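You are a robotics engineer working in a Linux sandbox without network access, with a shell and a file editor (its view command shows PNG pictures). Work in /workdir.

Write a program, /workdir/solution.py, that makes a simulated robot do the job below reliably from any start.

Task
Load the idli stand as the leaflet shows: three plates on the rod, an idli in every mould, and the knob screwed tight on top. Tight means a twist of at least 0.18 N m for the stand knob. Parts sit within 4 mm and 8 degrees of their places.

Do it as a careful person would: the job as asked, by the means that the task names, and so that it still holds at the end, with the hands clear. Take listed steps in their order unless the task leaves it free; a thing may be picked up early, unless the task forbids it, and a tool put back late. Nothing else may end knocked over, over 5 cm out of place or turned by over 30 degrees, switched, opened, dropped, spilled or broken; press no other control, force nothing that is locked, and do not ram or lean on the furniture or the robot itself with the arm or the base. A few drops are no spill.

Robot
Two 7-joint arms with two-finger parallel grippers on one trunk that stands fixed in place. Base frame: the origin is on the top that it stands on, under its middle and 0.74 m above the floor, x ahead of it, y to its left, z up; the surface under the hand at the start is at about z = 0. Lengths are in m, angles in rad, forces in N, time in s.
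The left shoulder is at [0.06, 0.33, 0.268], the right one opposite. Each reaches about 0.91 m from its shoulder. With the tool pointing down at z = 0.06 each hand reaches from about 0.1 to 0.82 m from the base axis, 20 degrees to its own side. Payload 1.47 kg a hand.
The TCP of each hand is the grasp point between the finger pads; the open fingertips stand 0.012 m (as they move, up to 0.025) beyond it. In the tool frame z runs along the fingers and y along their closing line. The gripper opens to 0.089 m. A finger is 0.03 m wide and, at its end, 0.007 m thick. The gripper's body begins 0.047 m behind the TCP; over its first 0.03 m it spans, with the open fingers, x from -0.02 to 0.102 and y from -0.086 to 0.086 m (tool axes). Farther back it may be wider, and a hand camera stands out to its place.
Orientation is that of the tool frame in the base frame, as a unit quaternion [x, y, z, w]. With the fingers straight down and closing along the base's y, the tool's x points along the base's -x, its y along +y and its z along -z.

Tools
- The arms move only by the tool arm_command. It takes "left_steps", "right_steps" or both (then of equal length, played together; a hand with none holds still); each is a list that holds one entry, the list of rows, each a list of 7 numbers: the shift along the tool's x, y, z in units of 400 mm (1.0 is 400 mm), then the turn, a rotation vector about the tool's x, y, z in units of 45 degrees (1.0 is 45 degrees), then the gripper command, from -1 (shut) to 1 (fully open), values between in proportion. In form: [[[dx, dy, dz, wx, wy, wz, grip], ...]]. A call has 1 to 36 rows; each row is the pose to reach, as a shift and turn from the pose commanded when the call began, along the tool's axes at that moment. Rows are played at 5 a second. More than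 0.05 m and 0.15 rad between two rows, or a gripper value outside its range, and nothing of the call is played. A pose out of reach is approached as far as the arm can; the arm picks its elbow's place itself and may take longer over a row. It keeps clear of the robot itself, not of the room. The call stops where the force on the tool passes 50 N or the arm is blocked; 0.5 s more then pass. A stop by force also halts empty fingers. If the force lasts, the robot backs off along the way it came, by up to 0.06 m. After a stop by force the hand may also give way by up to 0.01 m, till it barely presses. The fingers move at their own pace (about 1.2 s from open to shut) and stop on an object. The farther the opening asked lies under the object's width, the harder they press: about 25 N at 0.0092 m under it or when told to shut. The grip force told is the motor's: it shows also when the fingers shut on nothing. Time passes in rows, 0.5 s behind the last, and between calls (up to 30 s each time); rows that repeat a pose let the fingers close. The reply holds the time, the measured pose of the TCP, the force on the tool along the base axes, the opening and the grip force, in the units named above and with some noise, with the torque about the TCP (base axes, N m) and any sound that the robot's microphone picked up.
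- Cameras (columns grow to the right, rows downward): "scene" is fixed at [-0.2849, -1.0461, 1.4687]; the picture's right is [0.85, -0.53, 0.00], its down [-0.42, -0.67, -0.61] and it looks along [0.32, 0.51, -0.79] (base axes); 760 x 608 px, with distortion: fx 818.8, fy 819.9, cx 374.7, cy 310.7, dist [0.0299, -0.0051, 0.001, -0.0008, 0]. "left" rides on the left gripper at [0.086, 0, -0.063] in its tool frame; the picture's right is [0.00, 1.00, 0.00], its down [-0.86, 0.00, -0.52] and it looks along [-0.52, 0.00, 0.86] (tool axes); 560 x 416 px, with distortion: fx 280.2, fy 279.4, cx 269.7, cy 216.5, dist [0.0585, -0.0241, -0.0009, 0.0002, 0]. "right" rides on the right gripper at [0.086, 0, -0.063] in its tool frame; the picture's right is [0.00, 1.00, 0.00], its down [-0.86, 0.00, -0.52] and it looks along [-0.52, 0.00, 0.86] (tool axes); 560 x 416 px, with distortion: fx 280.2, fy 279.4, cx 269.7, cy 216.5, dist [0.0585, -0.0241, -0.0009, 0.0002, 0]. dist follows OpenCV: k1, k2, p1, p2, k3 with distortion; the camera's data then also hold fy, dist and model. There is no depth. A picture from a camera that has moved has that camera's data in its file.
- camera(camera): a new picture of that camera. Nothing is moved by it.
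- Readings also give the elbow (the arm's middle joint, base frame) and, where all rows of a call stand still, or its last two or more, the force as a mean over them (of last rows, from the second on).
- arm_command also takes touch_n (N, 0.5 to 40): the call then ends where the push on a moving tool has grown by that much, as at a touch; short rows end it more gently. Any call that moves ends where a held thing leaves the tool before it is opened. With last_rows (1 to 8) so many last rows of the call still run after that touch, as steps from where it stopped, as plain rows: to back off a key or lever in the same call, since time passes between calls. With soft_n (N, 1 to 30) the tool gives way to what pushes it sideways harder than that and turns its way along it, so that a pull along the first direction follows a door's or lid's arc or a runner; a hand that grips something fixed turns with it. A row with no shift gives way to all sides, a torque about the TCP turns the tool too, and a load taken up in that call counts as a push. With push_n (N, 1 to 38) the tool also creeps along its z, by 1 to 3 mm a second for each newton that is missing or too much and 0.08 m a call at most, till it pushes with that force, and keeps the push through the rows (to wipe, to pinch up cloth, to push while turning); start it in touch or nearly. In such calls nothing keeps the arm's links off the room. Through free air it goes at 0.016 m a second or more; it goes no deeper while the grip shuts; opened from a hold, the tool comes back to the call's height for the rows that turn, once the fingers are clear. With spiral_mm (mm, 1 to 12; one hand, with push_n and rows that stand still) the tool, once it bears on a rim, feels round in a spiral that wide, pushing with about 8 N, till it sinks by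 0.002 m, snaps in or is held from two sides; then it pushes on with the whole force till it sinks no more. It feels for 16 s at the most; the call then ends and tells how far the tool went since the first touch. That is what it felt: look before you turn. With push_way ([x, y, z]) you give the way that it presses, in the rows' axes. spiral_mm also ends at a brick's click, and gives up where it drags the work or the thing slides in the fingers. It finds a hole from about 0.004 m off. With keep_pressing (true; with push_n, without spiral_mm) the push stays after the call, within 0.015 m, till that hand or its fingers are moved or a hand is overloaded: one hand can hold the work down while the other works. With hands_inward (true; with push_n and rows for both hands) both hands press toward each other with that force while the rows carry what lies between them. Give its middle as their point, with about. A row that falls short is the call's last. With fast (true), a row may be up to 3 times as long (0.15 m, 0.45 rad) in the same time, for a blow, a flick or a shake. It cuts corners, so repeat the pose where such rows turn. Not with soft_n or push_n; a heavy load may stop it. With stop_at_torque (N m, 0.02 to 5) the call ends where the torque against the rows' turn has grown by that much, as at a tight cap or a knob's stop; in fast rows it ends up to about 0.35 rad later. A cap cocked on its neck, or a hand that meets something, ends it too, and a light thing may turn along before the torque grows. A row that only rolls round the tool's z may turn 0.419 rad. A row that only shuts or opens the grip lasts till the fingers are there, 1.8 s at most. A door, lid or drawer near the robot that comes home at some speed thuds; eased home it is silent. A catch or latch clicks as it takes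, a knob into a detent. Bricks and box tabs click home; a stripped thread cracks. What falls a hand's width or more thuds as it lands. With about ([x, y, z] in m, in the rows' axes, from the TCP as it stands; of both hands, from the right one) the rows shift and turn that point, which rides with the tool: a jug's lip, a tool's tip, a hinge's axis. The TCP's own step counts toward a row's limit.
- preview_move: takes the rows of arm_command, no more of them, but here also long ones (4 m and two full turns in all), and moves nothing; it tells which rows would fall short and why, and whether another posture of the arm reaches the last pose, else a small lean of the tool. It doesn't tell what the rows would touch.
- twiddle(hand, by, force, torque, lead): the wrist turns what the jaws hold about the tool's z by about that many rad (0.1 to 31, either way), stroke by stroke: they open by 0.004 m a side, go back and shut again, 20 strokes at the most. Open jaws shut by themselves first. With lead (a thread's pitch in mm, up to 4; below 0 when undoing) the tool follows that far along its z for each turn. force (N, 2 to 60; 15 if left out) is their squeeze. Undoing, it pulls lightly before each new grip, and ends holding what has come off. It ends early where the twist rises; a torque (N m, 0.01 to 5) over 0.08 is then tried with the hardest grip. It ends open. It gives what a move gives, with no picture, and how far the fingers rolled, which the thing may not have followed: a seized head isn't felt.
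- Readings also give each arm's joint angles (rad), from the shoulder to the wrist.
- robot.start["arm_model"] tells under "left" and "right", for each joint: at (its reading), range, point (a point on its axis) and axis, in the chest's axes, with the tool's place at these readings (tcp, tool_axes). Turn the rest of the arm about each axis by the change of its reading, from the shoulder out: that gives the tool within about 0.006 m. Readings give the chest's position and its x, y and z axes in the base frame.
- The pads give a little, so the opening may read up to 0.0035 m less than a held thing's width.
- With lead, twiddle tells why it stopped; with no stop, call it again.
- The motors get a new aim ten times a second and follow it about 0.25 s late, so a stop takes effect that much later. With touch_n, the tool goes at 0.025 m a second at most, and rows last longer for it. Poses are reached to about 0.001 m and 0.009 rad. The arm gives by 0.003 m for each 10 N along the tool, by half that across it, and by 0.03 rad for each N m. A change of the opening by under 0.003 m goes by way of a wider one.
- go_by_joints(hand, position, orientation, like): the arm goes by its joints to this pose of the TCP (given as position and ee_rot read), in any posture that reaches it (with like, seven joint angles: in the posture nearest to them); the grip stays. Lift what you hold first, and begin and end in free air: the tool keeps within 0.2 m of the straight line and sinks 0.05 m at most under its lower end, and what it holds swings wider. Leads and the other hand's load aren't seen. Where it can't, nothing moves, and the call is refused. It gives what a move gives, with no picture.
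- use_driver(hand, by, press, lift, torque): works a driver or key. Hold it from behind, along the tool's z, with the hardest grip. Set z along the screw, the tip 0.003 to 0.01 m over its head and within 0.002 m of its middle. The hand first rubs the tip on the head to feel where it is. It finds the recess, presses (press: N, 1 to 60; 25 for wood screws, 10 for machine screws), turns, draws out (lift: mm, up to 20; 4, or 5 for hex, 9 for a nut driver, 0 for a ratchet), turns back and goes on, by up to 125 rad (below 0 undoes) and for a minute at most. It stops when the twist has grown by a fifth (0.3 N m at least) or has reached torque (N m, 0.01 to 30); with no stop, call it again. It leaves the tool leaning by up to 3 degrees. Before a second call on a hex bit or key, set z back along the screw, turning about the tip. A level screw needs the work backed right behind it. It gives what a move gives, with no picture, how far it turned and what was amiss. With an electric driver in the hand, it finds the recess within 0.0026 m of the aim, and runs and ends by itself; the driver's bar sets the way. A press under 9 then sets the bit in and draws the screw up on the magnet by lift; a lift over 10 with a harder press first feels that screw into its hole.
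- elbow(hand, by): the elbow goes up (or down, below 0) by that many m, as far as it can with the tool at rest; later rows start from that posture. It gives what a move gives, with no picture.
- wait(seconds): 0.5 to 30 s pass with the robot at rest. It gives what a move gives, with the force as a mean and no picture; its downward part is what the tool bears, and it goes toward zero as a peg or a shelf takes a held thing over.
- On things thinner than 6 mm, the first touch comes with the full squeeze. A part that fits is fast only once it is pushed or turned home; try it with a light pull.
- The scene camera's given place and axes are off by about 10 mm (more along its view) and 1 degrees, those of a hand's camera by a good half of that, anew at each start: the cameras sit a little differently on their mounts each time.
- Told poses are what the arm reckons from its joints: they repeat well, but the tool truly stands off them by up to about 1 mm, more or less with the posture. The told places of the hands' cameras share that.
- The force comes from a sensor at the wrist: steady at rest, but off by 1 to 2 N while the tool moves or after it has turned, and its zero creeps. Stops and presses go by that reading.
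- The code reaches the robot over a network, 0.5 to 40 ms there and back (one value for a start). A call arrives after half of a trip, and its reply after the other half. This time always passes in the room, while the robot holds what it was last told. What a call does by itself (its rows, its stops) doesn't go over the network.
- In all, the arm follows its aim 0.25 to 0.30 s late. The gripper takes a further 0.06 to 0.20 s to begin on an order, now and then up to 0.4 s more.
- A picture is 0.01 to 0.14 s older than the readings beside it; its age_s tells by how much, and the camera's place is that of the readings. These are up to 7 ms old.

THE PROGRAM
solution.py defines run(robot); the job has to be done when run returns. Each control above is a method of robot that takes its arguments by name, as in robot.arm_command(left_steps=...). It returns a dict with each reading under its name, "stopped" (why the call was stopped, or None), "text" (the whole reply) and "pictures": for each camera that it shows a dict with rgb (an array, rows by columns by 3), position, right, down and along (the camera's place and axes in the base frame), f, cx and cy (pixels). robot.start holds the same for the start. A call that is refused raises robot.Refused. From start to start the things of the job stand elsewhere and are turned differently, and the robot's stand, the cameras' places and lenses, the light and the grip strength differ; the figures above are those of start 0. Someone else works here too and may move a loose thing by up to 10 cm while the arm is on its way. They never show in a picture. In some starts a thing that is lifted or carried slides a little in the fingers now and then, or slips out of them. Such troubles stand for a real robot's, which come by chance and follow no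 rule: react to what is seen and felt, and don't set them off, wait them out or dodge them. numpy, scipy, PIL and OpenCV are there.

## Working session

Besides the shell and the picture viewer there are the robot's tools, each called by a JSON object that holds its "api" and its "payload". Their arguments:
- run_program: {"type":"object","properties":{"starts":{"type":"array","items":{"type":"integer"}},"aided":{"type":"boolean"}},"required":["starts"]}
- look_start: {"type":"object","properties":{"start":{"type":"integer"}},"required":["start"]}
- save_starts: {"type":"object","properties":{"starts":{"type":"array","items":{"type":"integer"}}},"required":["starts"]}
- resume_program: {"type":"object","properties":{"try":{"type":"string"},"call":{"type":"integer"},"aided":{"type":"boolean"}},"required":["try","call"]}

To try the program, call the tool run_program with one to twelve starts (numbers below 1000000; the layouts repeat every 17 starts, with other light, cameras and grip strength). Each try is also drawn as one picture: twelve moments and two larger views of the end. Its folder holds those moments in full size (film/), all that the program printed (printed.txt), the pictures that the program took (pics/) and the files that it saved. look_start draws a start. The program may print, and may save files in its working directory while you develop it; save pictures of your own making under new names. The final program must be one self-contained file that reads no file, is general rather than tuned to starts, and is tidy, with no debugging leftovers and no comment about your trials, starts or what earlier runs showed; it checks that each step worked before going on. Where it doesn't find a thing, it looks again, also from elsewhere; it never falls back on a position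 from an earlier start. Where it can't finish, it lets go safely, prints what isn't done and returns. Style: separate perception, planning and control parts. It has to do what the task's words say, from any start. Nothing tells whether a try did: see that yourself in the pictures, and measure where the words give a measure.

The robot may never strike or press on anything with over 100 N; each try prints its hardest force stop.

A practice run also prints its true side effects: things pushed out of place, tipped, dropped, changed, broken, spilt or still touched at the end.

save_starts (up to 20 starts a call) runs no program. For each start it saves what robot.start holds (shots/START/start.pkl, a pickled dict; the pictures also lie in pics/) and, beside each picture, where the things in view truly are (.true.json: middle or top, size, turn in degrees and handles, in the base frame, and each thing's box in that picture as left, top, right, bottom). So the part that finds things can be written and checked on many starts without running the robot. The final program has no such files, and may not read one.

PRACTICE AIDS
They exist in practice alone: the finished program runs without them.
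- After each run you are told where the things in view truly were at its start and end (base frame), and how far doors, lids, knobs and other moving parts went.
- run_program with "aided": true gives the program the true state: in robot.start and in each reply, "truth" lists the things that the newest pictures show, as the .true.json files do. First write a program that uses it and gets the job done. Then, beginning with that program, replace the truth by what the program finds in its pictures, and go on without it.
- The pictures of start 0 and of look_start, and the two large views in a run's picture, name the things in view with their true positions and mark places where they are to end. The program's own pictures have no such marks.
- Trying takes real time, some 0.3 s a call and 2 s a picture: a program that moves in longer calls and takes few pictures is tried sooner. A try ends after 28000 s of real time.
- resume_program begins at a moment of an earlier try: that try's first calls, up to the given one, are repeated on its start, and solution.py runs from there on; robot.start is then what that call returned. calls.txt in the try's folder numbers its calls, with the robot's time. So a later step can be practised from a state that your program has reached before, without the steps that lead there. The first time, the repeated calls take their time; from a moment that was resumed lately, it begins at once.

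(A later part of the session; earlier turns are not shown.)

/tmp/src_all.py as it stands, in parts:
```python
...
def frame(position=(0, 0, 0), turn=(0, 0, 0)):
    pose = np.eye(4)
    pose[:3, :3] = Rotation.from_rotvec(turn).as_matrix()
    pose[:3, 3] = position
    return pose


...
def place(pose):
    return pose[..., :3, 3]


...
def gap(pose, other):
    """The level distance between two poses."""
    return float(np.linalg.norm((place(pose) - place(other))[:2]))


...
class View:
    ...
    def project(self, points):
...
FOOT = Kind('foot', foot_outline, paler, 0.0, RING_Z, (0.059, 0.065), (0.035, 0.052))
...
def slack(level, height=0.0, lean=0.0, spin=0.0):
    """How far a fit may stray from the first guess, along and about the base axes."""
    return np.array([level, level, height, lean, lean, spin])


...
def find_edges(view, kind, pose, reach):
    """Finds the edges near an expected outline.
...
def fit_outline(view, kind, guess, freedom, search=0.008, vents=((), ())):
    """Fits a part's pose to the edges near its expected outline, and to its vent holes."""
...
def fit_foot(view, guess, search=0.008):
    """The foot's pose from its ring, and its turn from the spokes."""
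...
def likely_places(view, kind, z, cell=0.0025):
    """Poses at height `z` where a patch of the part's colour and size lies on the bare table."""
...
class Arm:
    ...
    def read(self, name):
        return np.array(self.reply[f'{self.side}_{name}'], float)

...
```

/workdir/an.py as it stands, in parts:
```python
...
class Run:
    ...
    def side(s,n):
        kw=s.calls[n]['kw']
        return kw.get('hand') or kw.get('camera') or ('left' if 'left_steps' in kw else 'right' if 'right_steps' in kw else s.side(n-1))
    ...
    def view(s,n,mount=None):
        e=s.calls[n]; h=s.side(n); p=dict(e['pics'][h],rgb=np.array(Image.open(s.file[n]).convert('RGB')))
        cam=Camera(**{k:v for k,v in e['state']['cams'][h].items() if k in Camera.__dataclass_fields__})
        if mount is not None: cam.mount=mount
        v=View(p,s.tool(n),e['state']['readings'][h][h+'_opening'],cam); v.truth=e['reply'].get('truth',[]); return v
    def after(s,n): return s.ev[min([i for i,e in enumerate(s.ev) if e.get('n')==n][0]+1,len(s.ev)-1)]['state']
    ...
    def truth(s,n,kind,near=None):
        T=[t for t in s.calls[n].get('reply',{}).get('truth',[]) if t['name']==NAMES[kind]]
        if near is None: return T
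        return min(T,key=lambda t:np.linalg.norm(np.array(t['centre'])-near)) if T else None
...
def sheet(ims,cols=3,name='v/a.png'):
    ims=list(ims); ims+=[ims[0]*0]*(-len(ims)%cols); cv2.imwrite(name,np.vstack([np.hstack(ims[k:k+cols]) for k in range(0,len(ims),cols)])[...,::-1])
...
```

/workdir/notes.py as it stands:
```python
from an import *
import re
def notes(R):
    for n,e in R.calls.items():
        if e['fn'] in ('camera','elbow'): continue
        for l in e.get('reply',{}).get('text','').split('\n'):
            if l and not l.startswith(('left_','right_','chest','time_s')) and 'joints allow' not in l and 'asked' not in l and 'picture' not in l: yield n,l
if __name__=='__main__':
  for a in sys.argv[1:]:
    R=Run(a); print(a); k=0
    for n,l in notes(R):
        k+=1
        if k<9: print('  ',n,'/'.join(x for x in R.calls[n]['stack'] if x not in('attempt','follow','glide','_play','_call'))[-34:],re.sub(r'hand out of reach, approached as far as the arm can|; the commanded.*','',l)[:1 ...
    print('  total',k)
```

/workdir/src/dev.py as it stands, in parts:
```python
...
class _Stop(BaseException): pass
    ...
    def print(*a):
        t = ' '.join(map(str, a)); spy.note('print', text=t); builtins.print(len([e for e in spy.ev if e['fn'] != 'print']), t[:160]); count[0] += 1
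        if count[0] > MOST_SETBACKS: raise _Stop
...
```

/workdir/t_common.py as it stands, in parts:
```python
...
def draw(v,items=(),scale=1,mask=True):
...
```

{"api": "run_program", "payload": {"starts": [116,117,118,119,122,126,129,130], "aided": true}}

```text
start 116: the program ran to its end; ended at 711 s after 348 calls; force stops 0; side effects: none; picture: runs/019_start116/film.png
truly, at the start (base frame, m): idli stand foot middle [0.233, -0.054, 0.072], turned 94.0 degrees; idli plate middle [0.202, 0.131, 0.019], turned -83.0 degrees; frozen idli middle [0.081, -0.516, 0.013], turned -102.0 degrees; frozen idli middle [0.448, -0.514, 0.013], turned -167.0 degrees; idli plate middle [0.511, 0.121, 0.019], turned -48.0 degrees; frozen idli middle [0.379, -0.054, 0.013], turned -168.0 degrees; frozen idli middle [0.333, -0.329, 0.017], turned -85.0 degrees; frozen idli middle [0.34, -0.406, 0.017], turned -85.0 degrees; idli plate middle [0.392, 0.394, 0.019], turned 138.0 degrees; frozen idli middle [0.016, -0.197, 0.013], turned -15.0 degrees; frozen idli middle [0.408, -0.176, 0.015], turned 83.0 degrees; frozen idli middle [0.261, -0.509, 0.013], turned 92.0 degrees; stand knob middle [0.343, 0.089, 0.015], turned -147.0 degrees; steel tray middle [0.333, -0.329, 0.005], turned -85.0 degrees; idli stand leaflet middle [0.612, -0.268, 0.133], turned -90.0 degrees
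truly, at the end (base frame, m): idli stand foot middle [0.233, -0.054, 0.072], turned 94.0 degrees; idli plate middle [0.202, 0.131, 0.019], turned -83.0 degrees; frozen idli middle [0.13, -0.182, 0.013], turned 137.0 degrees; frozen idli middle [0.081, -0.516, 0.013], turned -102.0 degrees; frozen idli middle [0.448, -0.514, 0.013], turned -167.0 degrees; idli plate middle [0.511, 0.121, 0.019], turned -48.0 degrees; frozen idli middle [0.379, -0.054, 0.013], turned -168.0 degrees; frozen idli middle [0.333, -0.329, 0.017], turned -85.0 degrees; frozen idli middle [0.34, -0.406, 0.017], turned -85.0 degrees; idli plate middle [0.392, 0.394, 0.019], turned 138.0 degrees; frozen idli middle [0.016, -0.197, 0.013], turned -15.0 degrees; frozen idli middle [0.408, -0.176, 0.015], turned 83.0 degrees; frozen idli middle [0.261, -0.509, 0.013], turned 92.0 degrees; stand knob middle [0.343, 0.089, 0.015], turned -147.0 degrees; parts holder middle [0.308, 0.89, 0.02], turned -90.0 degrees
58 finding the parts: no stand is to be seen
117 finding the parts: no stand is to be seen
175 finding the parts: no stand is to be seen
232 finding the parts: no stand is to be seen
289 finding the parts: no stand is to be seen
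347 finding the parts: no stand is to be seen
347 Not done: finding the parts, calibrating a camera, plate 1, idli 1 of plate 1, idli 2 of plate 1, idli 3 of plate 1, plate 2, idli 1 of plate 2, idli 2 of plate

start 117: the program ran to its end; ended at 872 s after 440 calls; force stops 0; side effects: none; picture: runs/019_start117/film.png
truly, at the start (base frame, m): idli stand foot middle [0.169, 0.067, 0.072], turned 35.0 degrees; idli plate middle [0.307, 0.323, 0.019], turned -90.0 degrees; frozen idli middle [0.339, 0.17, 0.013], turned 11.0 degrees; frozen idli middle [0.107, -0.217, 0.013], turned 91.0 degrees; idli plate middle [0.534, 0.272, 0.019], turned -168.0 degrees; frozen idli middle [0.348, -0.275, 0.017], turned 83.0 degrees; frozen idli middle [0.261, -0.375, 0.013], turned -73.0 degrees; frozen idli middle [0.289, -0.167, 0.017], turned -29.0 degrees; idli plate middle [0.332, 0.57, 0.019], turned 22.0 degrees; frozen idli middle [0.409, 0.028, 0.013], turned -111.0 degrees; frozen idli middle [0.404, -0.379, 0.013], turned 169.0 degrees; frozen idli middle [0.469, -0.111, 0.017], turned 63.0 degrees; stand knob middle [0.506, 0.119, 0.015], turned 49.0 degrees; steel tray middle [0.368, -0.19, 0.005], turned -90.0 degrees; idli stand leaflet middle [0.654, -0.06, 0.133], turned -89.0 degrees
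truly, at the end (base frame, m): idli stand foot middle [0.17, 0.069, 0.072], turned 31.0 degrees; idli plate middle [0.171, 0.069, 0.077], turned -150.0 degrees; frozen idli middle [0.124, 0.067, 0.112], turned 27.0 degrees; frozen idli middle [0.193, 0.11, 0.112], turned -82.0 degrees; idli plate middle [0.17, 0.068, 0.115], turned 151.0 degrees; frozen idli middle [0.217, 0.07, 0.074], turned 153.0 degrees; frozen idli middle [0.194, 0.029, 0.112], turned 27.0 degrees; frozen idli middle [0.193, 0.109, 0.036], turned -152.0 degrees; idli plate middle [0.17, 0.069, 0.039], turned -90.0 degrees; frozen idli middle [0.124, 0.069, 0.036], turned 154.0 degrees; frozen idli middle [0.193, 0.029, 0.036], turned -62.0 degrees; frozen idli middle [0.147, 0.027, 0.074], turned 28.0 degrees
46 plate 1: the left arm finds no clear way
70 plate 1: no arm finds a grip on the plate
166 idli 3 of plate 1: the left arm fell short of its pose
438 The knob has taken 0.29 N m.
438 The stand is loaded and its knob is tight.

start 118: the program ran to its end; ended at 738 s after 383 calls; force stops 0; side effects: none; picture: runs/019_start118/film.png
truly, at the start (base frame, m): idli stand foot middle [0.289, -0.002, 0.072], turned -86.0 degrees; idli plate middle [0.195, 0.191, 0.019], turned -93.0 degrees; frozen idli middle [0.189, -0.405, 0.013], turned 94.0 degrees; frozen idli middle [0.29, -0.29, 0.017], turned -90.0 degrees; frozen idli middle [0.467, -0.127, 0.013], turned -101.0 degrees; idli plate middle [0.499, 0.189, 0.019], turned -42.0 degrees; frozen idli middle [0.161, -0.096, 0.013], turned -116.0 degrees; frozen idli middle [0.371, -0.474, 0.013], turned -75.0 degrees; frozen idli middle [0.143, -0.245, 0.013], turned 41.0 degrees; idli plate middle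 [0.387, 0.464, 0.019], turned 146.0 degrees; frozen idli middle [0.515, -0.039, 0.013], turned -179.0 degrees; frozen idli middle [0.297, -0.124, 0.013], turned 72.0 degrees; frozen idli middle [0.514, -0.309, 0.015], turned 27.0 degrees; stand knob middle [0.41, 0.026, 0.015], turned -53.0 degrees; steel tray middle [0.368, -0.29, 0.005], turned -90.0 degrees; idli stand leaflet middle [0.662, -0.15, 0.133], turned -90.0 degrees
truly, at the end (base frame, m): idli stand foot middle [0.289, 0.001, 0.072], turned -109.0 degrees; idli plate middle [0.289, 0.001, 0.115], turned -107.0 degrees; frozen idli middle [0.325, 0.034, 0.112], turned 156.0 degrees; idli plate middle [0.289, 0.001, 0.039], turned -107.0 degrees; frozen idli middle [0.245, 0.015, 0.112], turned 4.0 degrees; idli plate middle [0.289, 0.001, 0.077], turned 73.0 degrees; frozen idli middle [0.3, -0.046, 0.112], turned 109.0 degrees; stand knob middle [0.289, 0.001, 0.149], turned -125.0 degrees
381 The knob has taken 0.31 N m.
381 The stand is loaded and its knob is tight.

start 119: the program ran to its end; ended at 846 s after 440 calls; force stops 0; side effects: none; picture: runs/019_start119/film.png
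truly, at the start (base frame, m): idli stand foot middle [0.268, -0.02, 0.072], turned -90.0 degrees; idli plate middle [0.208, 0.181, 0.019], turned -87.0 degrees; frozen idli middle [0.303, -0.144, 0.015], turned -125.0 degrees; frozen idli middle [0.222, -0.345, 0.017], turned -17.0 degrees; idli plate middle [0.501, 0.182, 0.019], turned -34.0 degrees; frozen idli middle [0.402, -0.497, 0.013], turned -97.0 degrees; frozen idli middle [0.112, -0.09, 0.013], turned 107.0 degrees; frozen idli middle [0.282, -0.486, 0.013], turned 162.0 degrees; idli plate middle [0.332, 0.44, 0.019], turned 45.0 degrees; frozen idli middle [0.268, -0.246, 0.017], turned 95.0 degrees; frozen idli middle [0.358, -0.252, 0.017], turned -118.0 degrees; frozen idli middle [0.396, -0.368, 0.017], turned -90.0 degrees; stand knob middle [0.426, -0.086, 0.015], turned -158.0 degrees; idli stand leaflet middle [0.603, -0.164, 0.133], turned -92.0 degrees; steel tray middle [0.318, -0.29, 0.005], turned -90.0 degrees
truly, at the end (base frame, m): idli stand foot middle [0.27, -0.02, 0.072], turned -95.0 degrees; idli plate middle [0.27, -0.021, 0.115], turned -96.0 degrees; frozen idli middle [0.224, -0.017, 0.112], turned -101.0 degrees; frozen idli middle [0.299, 0.018, 0.112], turned 92.0 degrees; idli plate middle [0.27, -0.02, 0.039], turned -96.0 degrees; idli plate middle [0.27, -0.02, 0.077], turned -36.0 degrees; frozen idli middle [0.242, -0.06, 0.074], turned 90.0 degrees; frozen idli middle [0.223, -0.016, 0.036], turned 131.0 degrees; frozen idli middle [0.29, -0.063, 0.112], turned -6.0 degrees; stand knob middle [0.27, -0.02, 0.149], turned 167.0 degrees
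344 tightening the knob: the knob does not show on the rod
439 The knob has taken 0.30 N m.
439 The stand is loaded and its knob is tight.

start 122: the program ran to its end; ended at 897 s after 494 calls; force stops 0; side effects: none; picture: runs/019_start122/film.png
truly, at the start (base frame, m): idli stand foot middle [0.336, 0.055, 0.072], turned 29.0 degrees; idli plate middle [0.281, 0.283, 0.019], turned -83.0 degrees; frozen idli middle [0.161, 0.142, 0.013], turned -171.0 degrees; frozen idli middle [0.382, -0.394, 0.013], turned 119.0 degrees; frozen idli middle [0.269, -0.249, 0.017], turned -30.0 degrees; idli plate middle [0.526, 0.289, 0.019], turned -38.0 degrees; frozen idli middle [0.273, -0.096, 0.017], turned -137.0 degrees; frozen idli middle [0.421, -0.231, 0.017], turned 45.0 degrees; frozen idli middle [0.518, -0.354, 0.013], turned -43.0 degrees; idli plate middle [0.308, 0.567, 0.019], turned -35.0 degrees; frozen idli middle [0.435, -0.09, 0.017], turned 15.0 degrees; frozen idli middle [0.518, -0.212, 0.014], turned -89.0 degrees; frozen idli middle [0.262, -0.397, 0.013], turned 176.0 degrees; stand knob middle [0.512, 0.047, 0.015], turned -7.0 degrees; idli stand leaflet middle [0.662, -0.05, 0.133], turned -90.0 degrees; steel tray middle [0.37, -0.184, 0.005], turned -89.0 degrees
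truly, at the end (base frame, m): idli stand foot middle [0.333, 0.064, 0.072], turned 27.0 degrees; idli plate middle [0.333, 0.063, 0.077], turned -33.0 degrees; frozen idli middle [0.354, 0.022, 0.036], turned -107.0 degrees; idli plate middle [0.332, 0.063, 0.115], turned -94.0 degrees; frozen idli middle [0.307, 0.025, 0.074], turned -18.0 degrees; frozen idli middle [0.286, 0.067, 0.036], turned -48.0 degrees; frozen idli middle [0.38, 0.061, 0.074], turned 13.0 degrees; idli plate middle [0.332, 0.064, 0.039], turned -93.0 degrees; frozen idli middle [0.286, 0.067, 0.112], turned 42.0 degrees; frozen idli middle [0.352, 0.02, 0.112], turned -1.0 degrees; frozen idli middle [0.36, 0.103, 0.112], turned -112.0 degrees; stand knob middle [0.333, 0.064, 0.149], turned -34.0 degrees
187 plate 2: the plate does not find the rod
370 idli 3 of plate 3: the left arm fell short of its pose
492 The knob has taken 0.28 N m.
492 The stand is loaded and its knob is tight.

start 126: the program ran to its end; ended at 894 s after 487 calls; force stops 0; side effects: none; picture: runs/019_start126/film.png
truly, at the start (base frame, m): idli stand foot middle [0.255, -0.259, 0.072], turned 15.0 degrees; idli plate middle [0.197, -0.043, 0.019], turned 58.0 degrees; frozen idli middle [0.099, -0.531, 0.013], turned -162.0 degrees; frozen idli middle [0.298, -0.708, 0.013], turned -83.0 degrees; frozen idli middle [0.291, -0.427, 0.017], turned -70.0 degrees; idli plate middle [0.448, -0.018, 0.019], turned -38.0 degrees; frozen idli middle [0.452, -0.21, 0.013], turned -57.0 degrees; frozen idli middle [0.191, -0.401, 0.013], turned 148.0 degrees; frozen idli middle [0.43, -0.413, 0.017], turned 159.0 degrees; idli plate middle [0.541, 0.221, 0.019], turned 76.0 degrees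; frozen idli middle [0.514, -0.399, 0.015], turned 88.0 degrees; frozen idli middle [0.446, -0.49, 0.017], turned -90.0 degrees; frozen idli middle [0.484, -0.678, 0.013], turned -57.0 degrees; stand knob middle [0.5, -0.309, 0.015], turned 68.0 degrees
truly, at the end (base frame, m): idli stand foot middle [0.254, -0.257, 0.072], turned 12.0 degrees; idli plate middle [0.253, -0.256, 0.115], turned -108.0 degrees; frozen idli middle [0.299, -0.269, 0.074], turned -2.0 degrees; idli plate middle [0.253, -0.256, 0.077], turned -46.0 degrees; frozen idli middle [0.21, -0.242, 0.112], turned -171.0 degrees; idli plate middle [0.253, -0.256, 0.039], turned 14.0 degrees; frozen idli middle [0.263, -0.304, 0.112], turned -138.0 degrees; stand knob middle [0.254, -0.257, 0.149], turned 23.0 degrees; star die middle [0.318, 0.74, 0.026], turned -90.0 degrees; parts holder middle [0.358, 0.74, 0.02], turned -90.0 degrees; three hole die middle [0.308, 0.865, 0.029], turned -90.0 degrees; coarse die middle [0.248, 0.865, 0.029], turned -90.0 degrees; fine die middle [0.368, 0.865, 0.029], turned -90.0 degrees; die holder middle [0.338, 0.865, 0.009], turned -90.0 degrees; ribbon die middle [0.428, 0.865, 0.029], turned -90.0 degrees; steel tray middle [0.368, -0.49, 0.005], turned -90.0 degrees
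269 plate 3: the plate does not find the rod
485 The knob has taken 0.28 N m.
485 The stand is loaded and its knob is tight.

start 129: the program ran to its end; ended at 810 s after 446 calls; force stops 0; side effects: none; picture: runs/019_start129/film.png
truly, at the start (base frame, m): idli stand foot middle [0.338, -0.04, 0.072], turned -88.0 degrees; idli plate middle [0.269, 0.174, 0.019], turned -108.0 degrees; frozen idli middle [0.29, -0.212, 0.017], turned -90.0 degrees; frozen idli middle [0.184, -0.097, 0.013], turned 124.0 degrees; idli plate middle [0.521, 0.174, 0.019], turned -59.0 degrees; frozen idli middle [0.368, -0.212, 0.017], turned -90.0 degrees; frozen idli middle [0.374, -0.351, 0.017], turned -106.0 degrees; frozen idli middle [0.188, -0.437, 0.013], turned 122.0 degrees; idli plate middle [0.331, 0.433, 0.019], turned -55.0 degrees; frozen idli middle [0.514, -0.264, 0.015], turned 126.0 degrees; frozen idli middle [0.475, -0.082, 0.013], turned -59.0 degrees; frozen idli middle [0.382, -0.468, 0.013], turned 149.0 degrees; stand knob middle [0.213, 0.005, 0.015], turned 159.0 degrees; steel tray middle [0.368, -0.29, 0.005], turned -90.0 degrees; idli stand leaflet middle [0.67, -0.187, 0.133], turned -88.0 degrees
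truly, at the end (base frame, m): idli stand foot middle [0.34, -0.037, 0.072], turned -103.0 degrees; idli plate middle [0.34, -0.037, 0.077], turned -163.0 degrees; frozen idli middle [0.354, -0.082, 0.112], turned -90.0 degrees; frozen idli middle [0.295, -0.027, 0.112], turned 153.0 degrees; frozen idli middle [0.373, -0.003, 0.036], turned 64.0 degrees; idli plate middle [0.34, -0.037, 0.039], turned -103.0 degrees; frozen idli middle [0.387, -0.048, 0.074], turned -77.0 degrees; idli plate middle [0.34, -0.037, 0.115], turned -103.0 degrees; frozen idli middle [0.372, -0.003, 0.112], turned 156.0 degrees; frozen idli middle [0.354, -0.083, 0.036], turned 61.0 degrees; stand knob middle [0.34, -0.037, 0.149], turned 70.0 degrees; star die middle [0.318, 0.94, 0.026], turned -90.0 degrees; parts holder middle [0.358, 0.94, 0.02], turned -90.0 degrees
45 plate 1: the fingers did not shut on the plate
259 idli 1 of plate 3: the left arm fell short of its pose
444 The knob has taken 0.28 N m.
444 The stand is loaded and its knob is tight.

start 130: the program ran to its end; ended at 1022 s after 610 calls; force stops 0; side effects: none; picture: runs/019_start130/film.png
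truly, at the start (base frame, m): idli stand foot middle [0.196, 0.149, 0.072], turned 168.0 degrees; idli plate middle [0.274, 0.345, 0.019], turned -102.0 degrees; frozen idli middle [0.39, 0.193, 0.013], turned 92.0 degrees; frozen idli middle [0.185, -0.234, 0.013], turned -16.0 degrees; frozen idli middle [0.209, -0.028, 0.013], turned 19.0 degrees; idli plate middle [0.533, 0.386, 0.019], turned -40.0 degrees; frozen idli middle [0.363, -0.043, 0.017], turned 102.0 degrees; frozen idli middle [0.361, -0.166, 0.017], turned 180.0 degrees; frozen idli middle [0.411, 0.092, 0.013], turned 179.0 degrees; idli plate middle [0.421, 0.647, 0.019], turned 151.0 degrees; frozen idli middle [0.33, -0.248, 0.013], turned 108.0 degrees; frozen idli middle [0.501, -0.267, 0.013], turned -62.0 degrees; stand knob middle [0.481, 0.167, 0.015], turned -15.0 degrees; steel tray middle [0.368, -0.09, 0.005], turned -90.0 degrees; idli stand leaflet middle [0.662, 0.05, 0.133], turned -90.0 degrees
truly, at the end (base frame, m): idli stand foot middle [0.198, 0.153, 0.072], turned 162.0 degrees; idli plate middle [0.198, 0.154, 0.077], turned -18.0 degrees; frozen idli middle [0.212, 0.198, 0.112], turned -120.0 degrees; frozen idli middle [0.166, 0.188, 0.074], turned -16.0 degrees; idli plate middle [0.198, 0.154, 0.115], turned -78.0 degrees; frozen idli middle [0.213, 0.198, 0.036], turned -23.0 degrees; frozen idli middle [0.243, 0.163, 0.074], turned -81.0 degrees; frozen idli middle [0.154, 0.144, 0.036], turned 113.0 degrees; idli plate middle [0.199, 0.153, 0.039], turned 43.0 degrees; frozen idli middle [0.152, 0.143, 0.112], turned 50.0 degrees; frozen idli middle [0.229, 0.118, 0.112], turned 117.0 degrees; frozen idli middle [0.229, 0.12, 0.036], turned 21.0 degrees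; stand knob middle [0.198, 0.153, 0.149], turned -36.0 degrees
295 idli 3 of plate 3: the idli has slipped out of the left hand
510 tightening the knob: a move was refused (row 1 steps farther than a row can; nothing moved)
608 The knob has taken 0.32 N m.
608 The stand is loaded and its knob is tight.
```

```bash
cd /workdir && python3 notes.py 019_start{116,117,118,119,122,126,129,130} | grep -v total | head -30; cat > /tmp/a.py <<'E'
from an import *
R=Run('019_start116'); ims=[]
for n in R.cams[:8]:
    v=R.view(n); t=R.truth(n,'foot')
    if not t: continue
    g=frame(np.array(t[0]['centre'])*[1,1,0]); L=likely_places(v,FOOT,0.0); f=fit_foot(R.view(n),g,.03)
    print(n,R.side(n),R.after(n)['cams'][R.side(n)]['table_hue'],[round(gap(g,x)*1e3) for x in L],f.in_view,f.match,gap(f.pose,g))
    if len(ims)<6: ims+=[draw(v,[(FOOT,f)]),np.uint8(np.dstack([v.pale,v.bare,v.plain])*255)]
sheet(ims[:4],2)
E
python3 -c "import sys; sys.path.insert(0,'.'); exec(open('/tmp/a.py').read())"
```

```text
019_start116
019_start117
019_start118
019_start119
019_start122
   370 fill_moulds/fetch/rise_to left : row 4 (row 4: the arm is stretched; short by 0.027 m and 0.0 rad)
019_start126
019_start129
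   259 fill_moulds/fetch/travel left : row 10 (row 10: joint 1 at its end (1 is at the shoulder); short by 0.012 m and 0.122 rad)
019_start130
   295 fill_moulds/seat_idli/travel stopped in row 8 (left hand): the held thing left the tool
6 right [0.28 0.12] [431] 0.044642857142857144 0.0 0.02498604452100768
9 right [0.29 0.14] [3, 512] 1.0 0.5178571428571429 0.0033912043623338848
11 right [0.29 0.14] [633] 0.07142857142857142 1.0 0.01011626125924749
14 left [0.23 0.18] [11, 528] 0.41964285714285715 0.9148936170212766 0.011559006700280932
17 left [0.21 0.18] [2] 1.0 0.5267857142857143 0.002165869601726613
20 left [0.21 0.18] [] 0.0 0.0 0.0
22 left [0.21 0.18] [10, 529] 0.39285714285714285 0.8409090909090909 0.011605751104771887
24 left [0.22 0.18] [3] 1.0 0.5089285714285714 0.0021471481678715285
```

View /workdir/v/a.png

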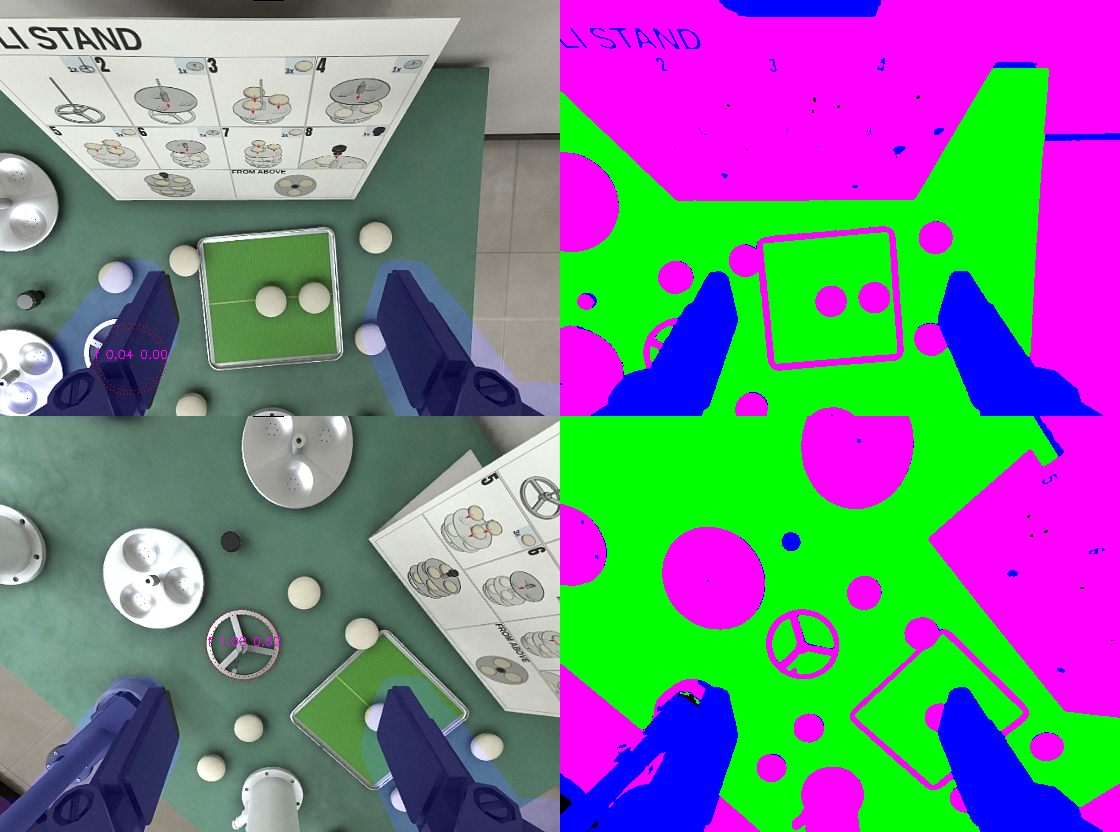

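```bash
cd /workdir && cat > /tmp/a.py <<'E'
from an import *
ims=[]
for name,n in (('019_start116',9),('019_start116',17),('019_start119',9),('019_start118',9)):
    R=Run(name); n=min(c for c in R.cams if c>=n-1); v=R.view(n); t=R.truth(n,'foot'); g=frame(np.array(t[0]['centre'])*[1,1,0]); f=fit_foot(R.view(n),g,.03); print(t[0]['size'],f.match)
    f2=fit_outline(v,FOOT,f.pose,slack(.02,.02)); print(place(f2.pose)*1e3,f2.match); print(find_edges(v,FOOT,f.pose,3)[1](f.pose)[::6])
    u=np.int32(v.project(place(f.pose)))*4; ims.append(draw(v,[(FOOT,f.pose)],4,False)[u[1]-180:u[1]+180,u[0]-180:u[0]+180])
sheet(ims,4)
E
python3 -c "import sys; sys.path.insert(0,'.'); exec(open('/tmp/a.py').read())"
```

```text
[0.132, 0.132, 0.145] 0.5178571428571429
[231.91 -57.99 -13.17] 0.9821428571428571
[ 1.18  0.7   0.13  0.01  0.16  0.6   1.31  1.57  1.69  1.78  1.55 -0.88 -0.41 -0.38 -0.56 -1.14 -1.5  -1.51 -1.4 ]
[0.132, 0.132, 0.145] 0.5267857142857143
[237.71 -52.5   14.07] 1.0
[-0.49 -0.21 -0.83 -1.4  -1.79 -2.14 -2.38 -1.95 -1.41 -0.8  -0.57 -0.23 -0.07  0.89  1.2   1.09  1.89  0.48 -0.3 ]
[0.132, 0.132, 0.145] 0.9821428571428571
[268.52 -26.28   0.89] 0.9821428571428571
[-0.15 -0.32 -0.37 -0.28 -0.08 -0.28 -0.4  -0.19 -0.1  -0.27 -0.3  -0.19 -0.34 -0.37 -0.14 -0.07 -0.27 -0.32 -0.39]
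[0.132, 0.132, 0.145] 0.9642857142857143
[287.86   1.59  -7.01] 0.9732142857142857
[ 0.24  0.31  0.39  0.51  0.62  0.54  0.54  0.59  0.61  0.21  0.52 -0.32 -0.55 -0.69 -0.7  -0.7  -0.7  -0.85 -0.51]
```

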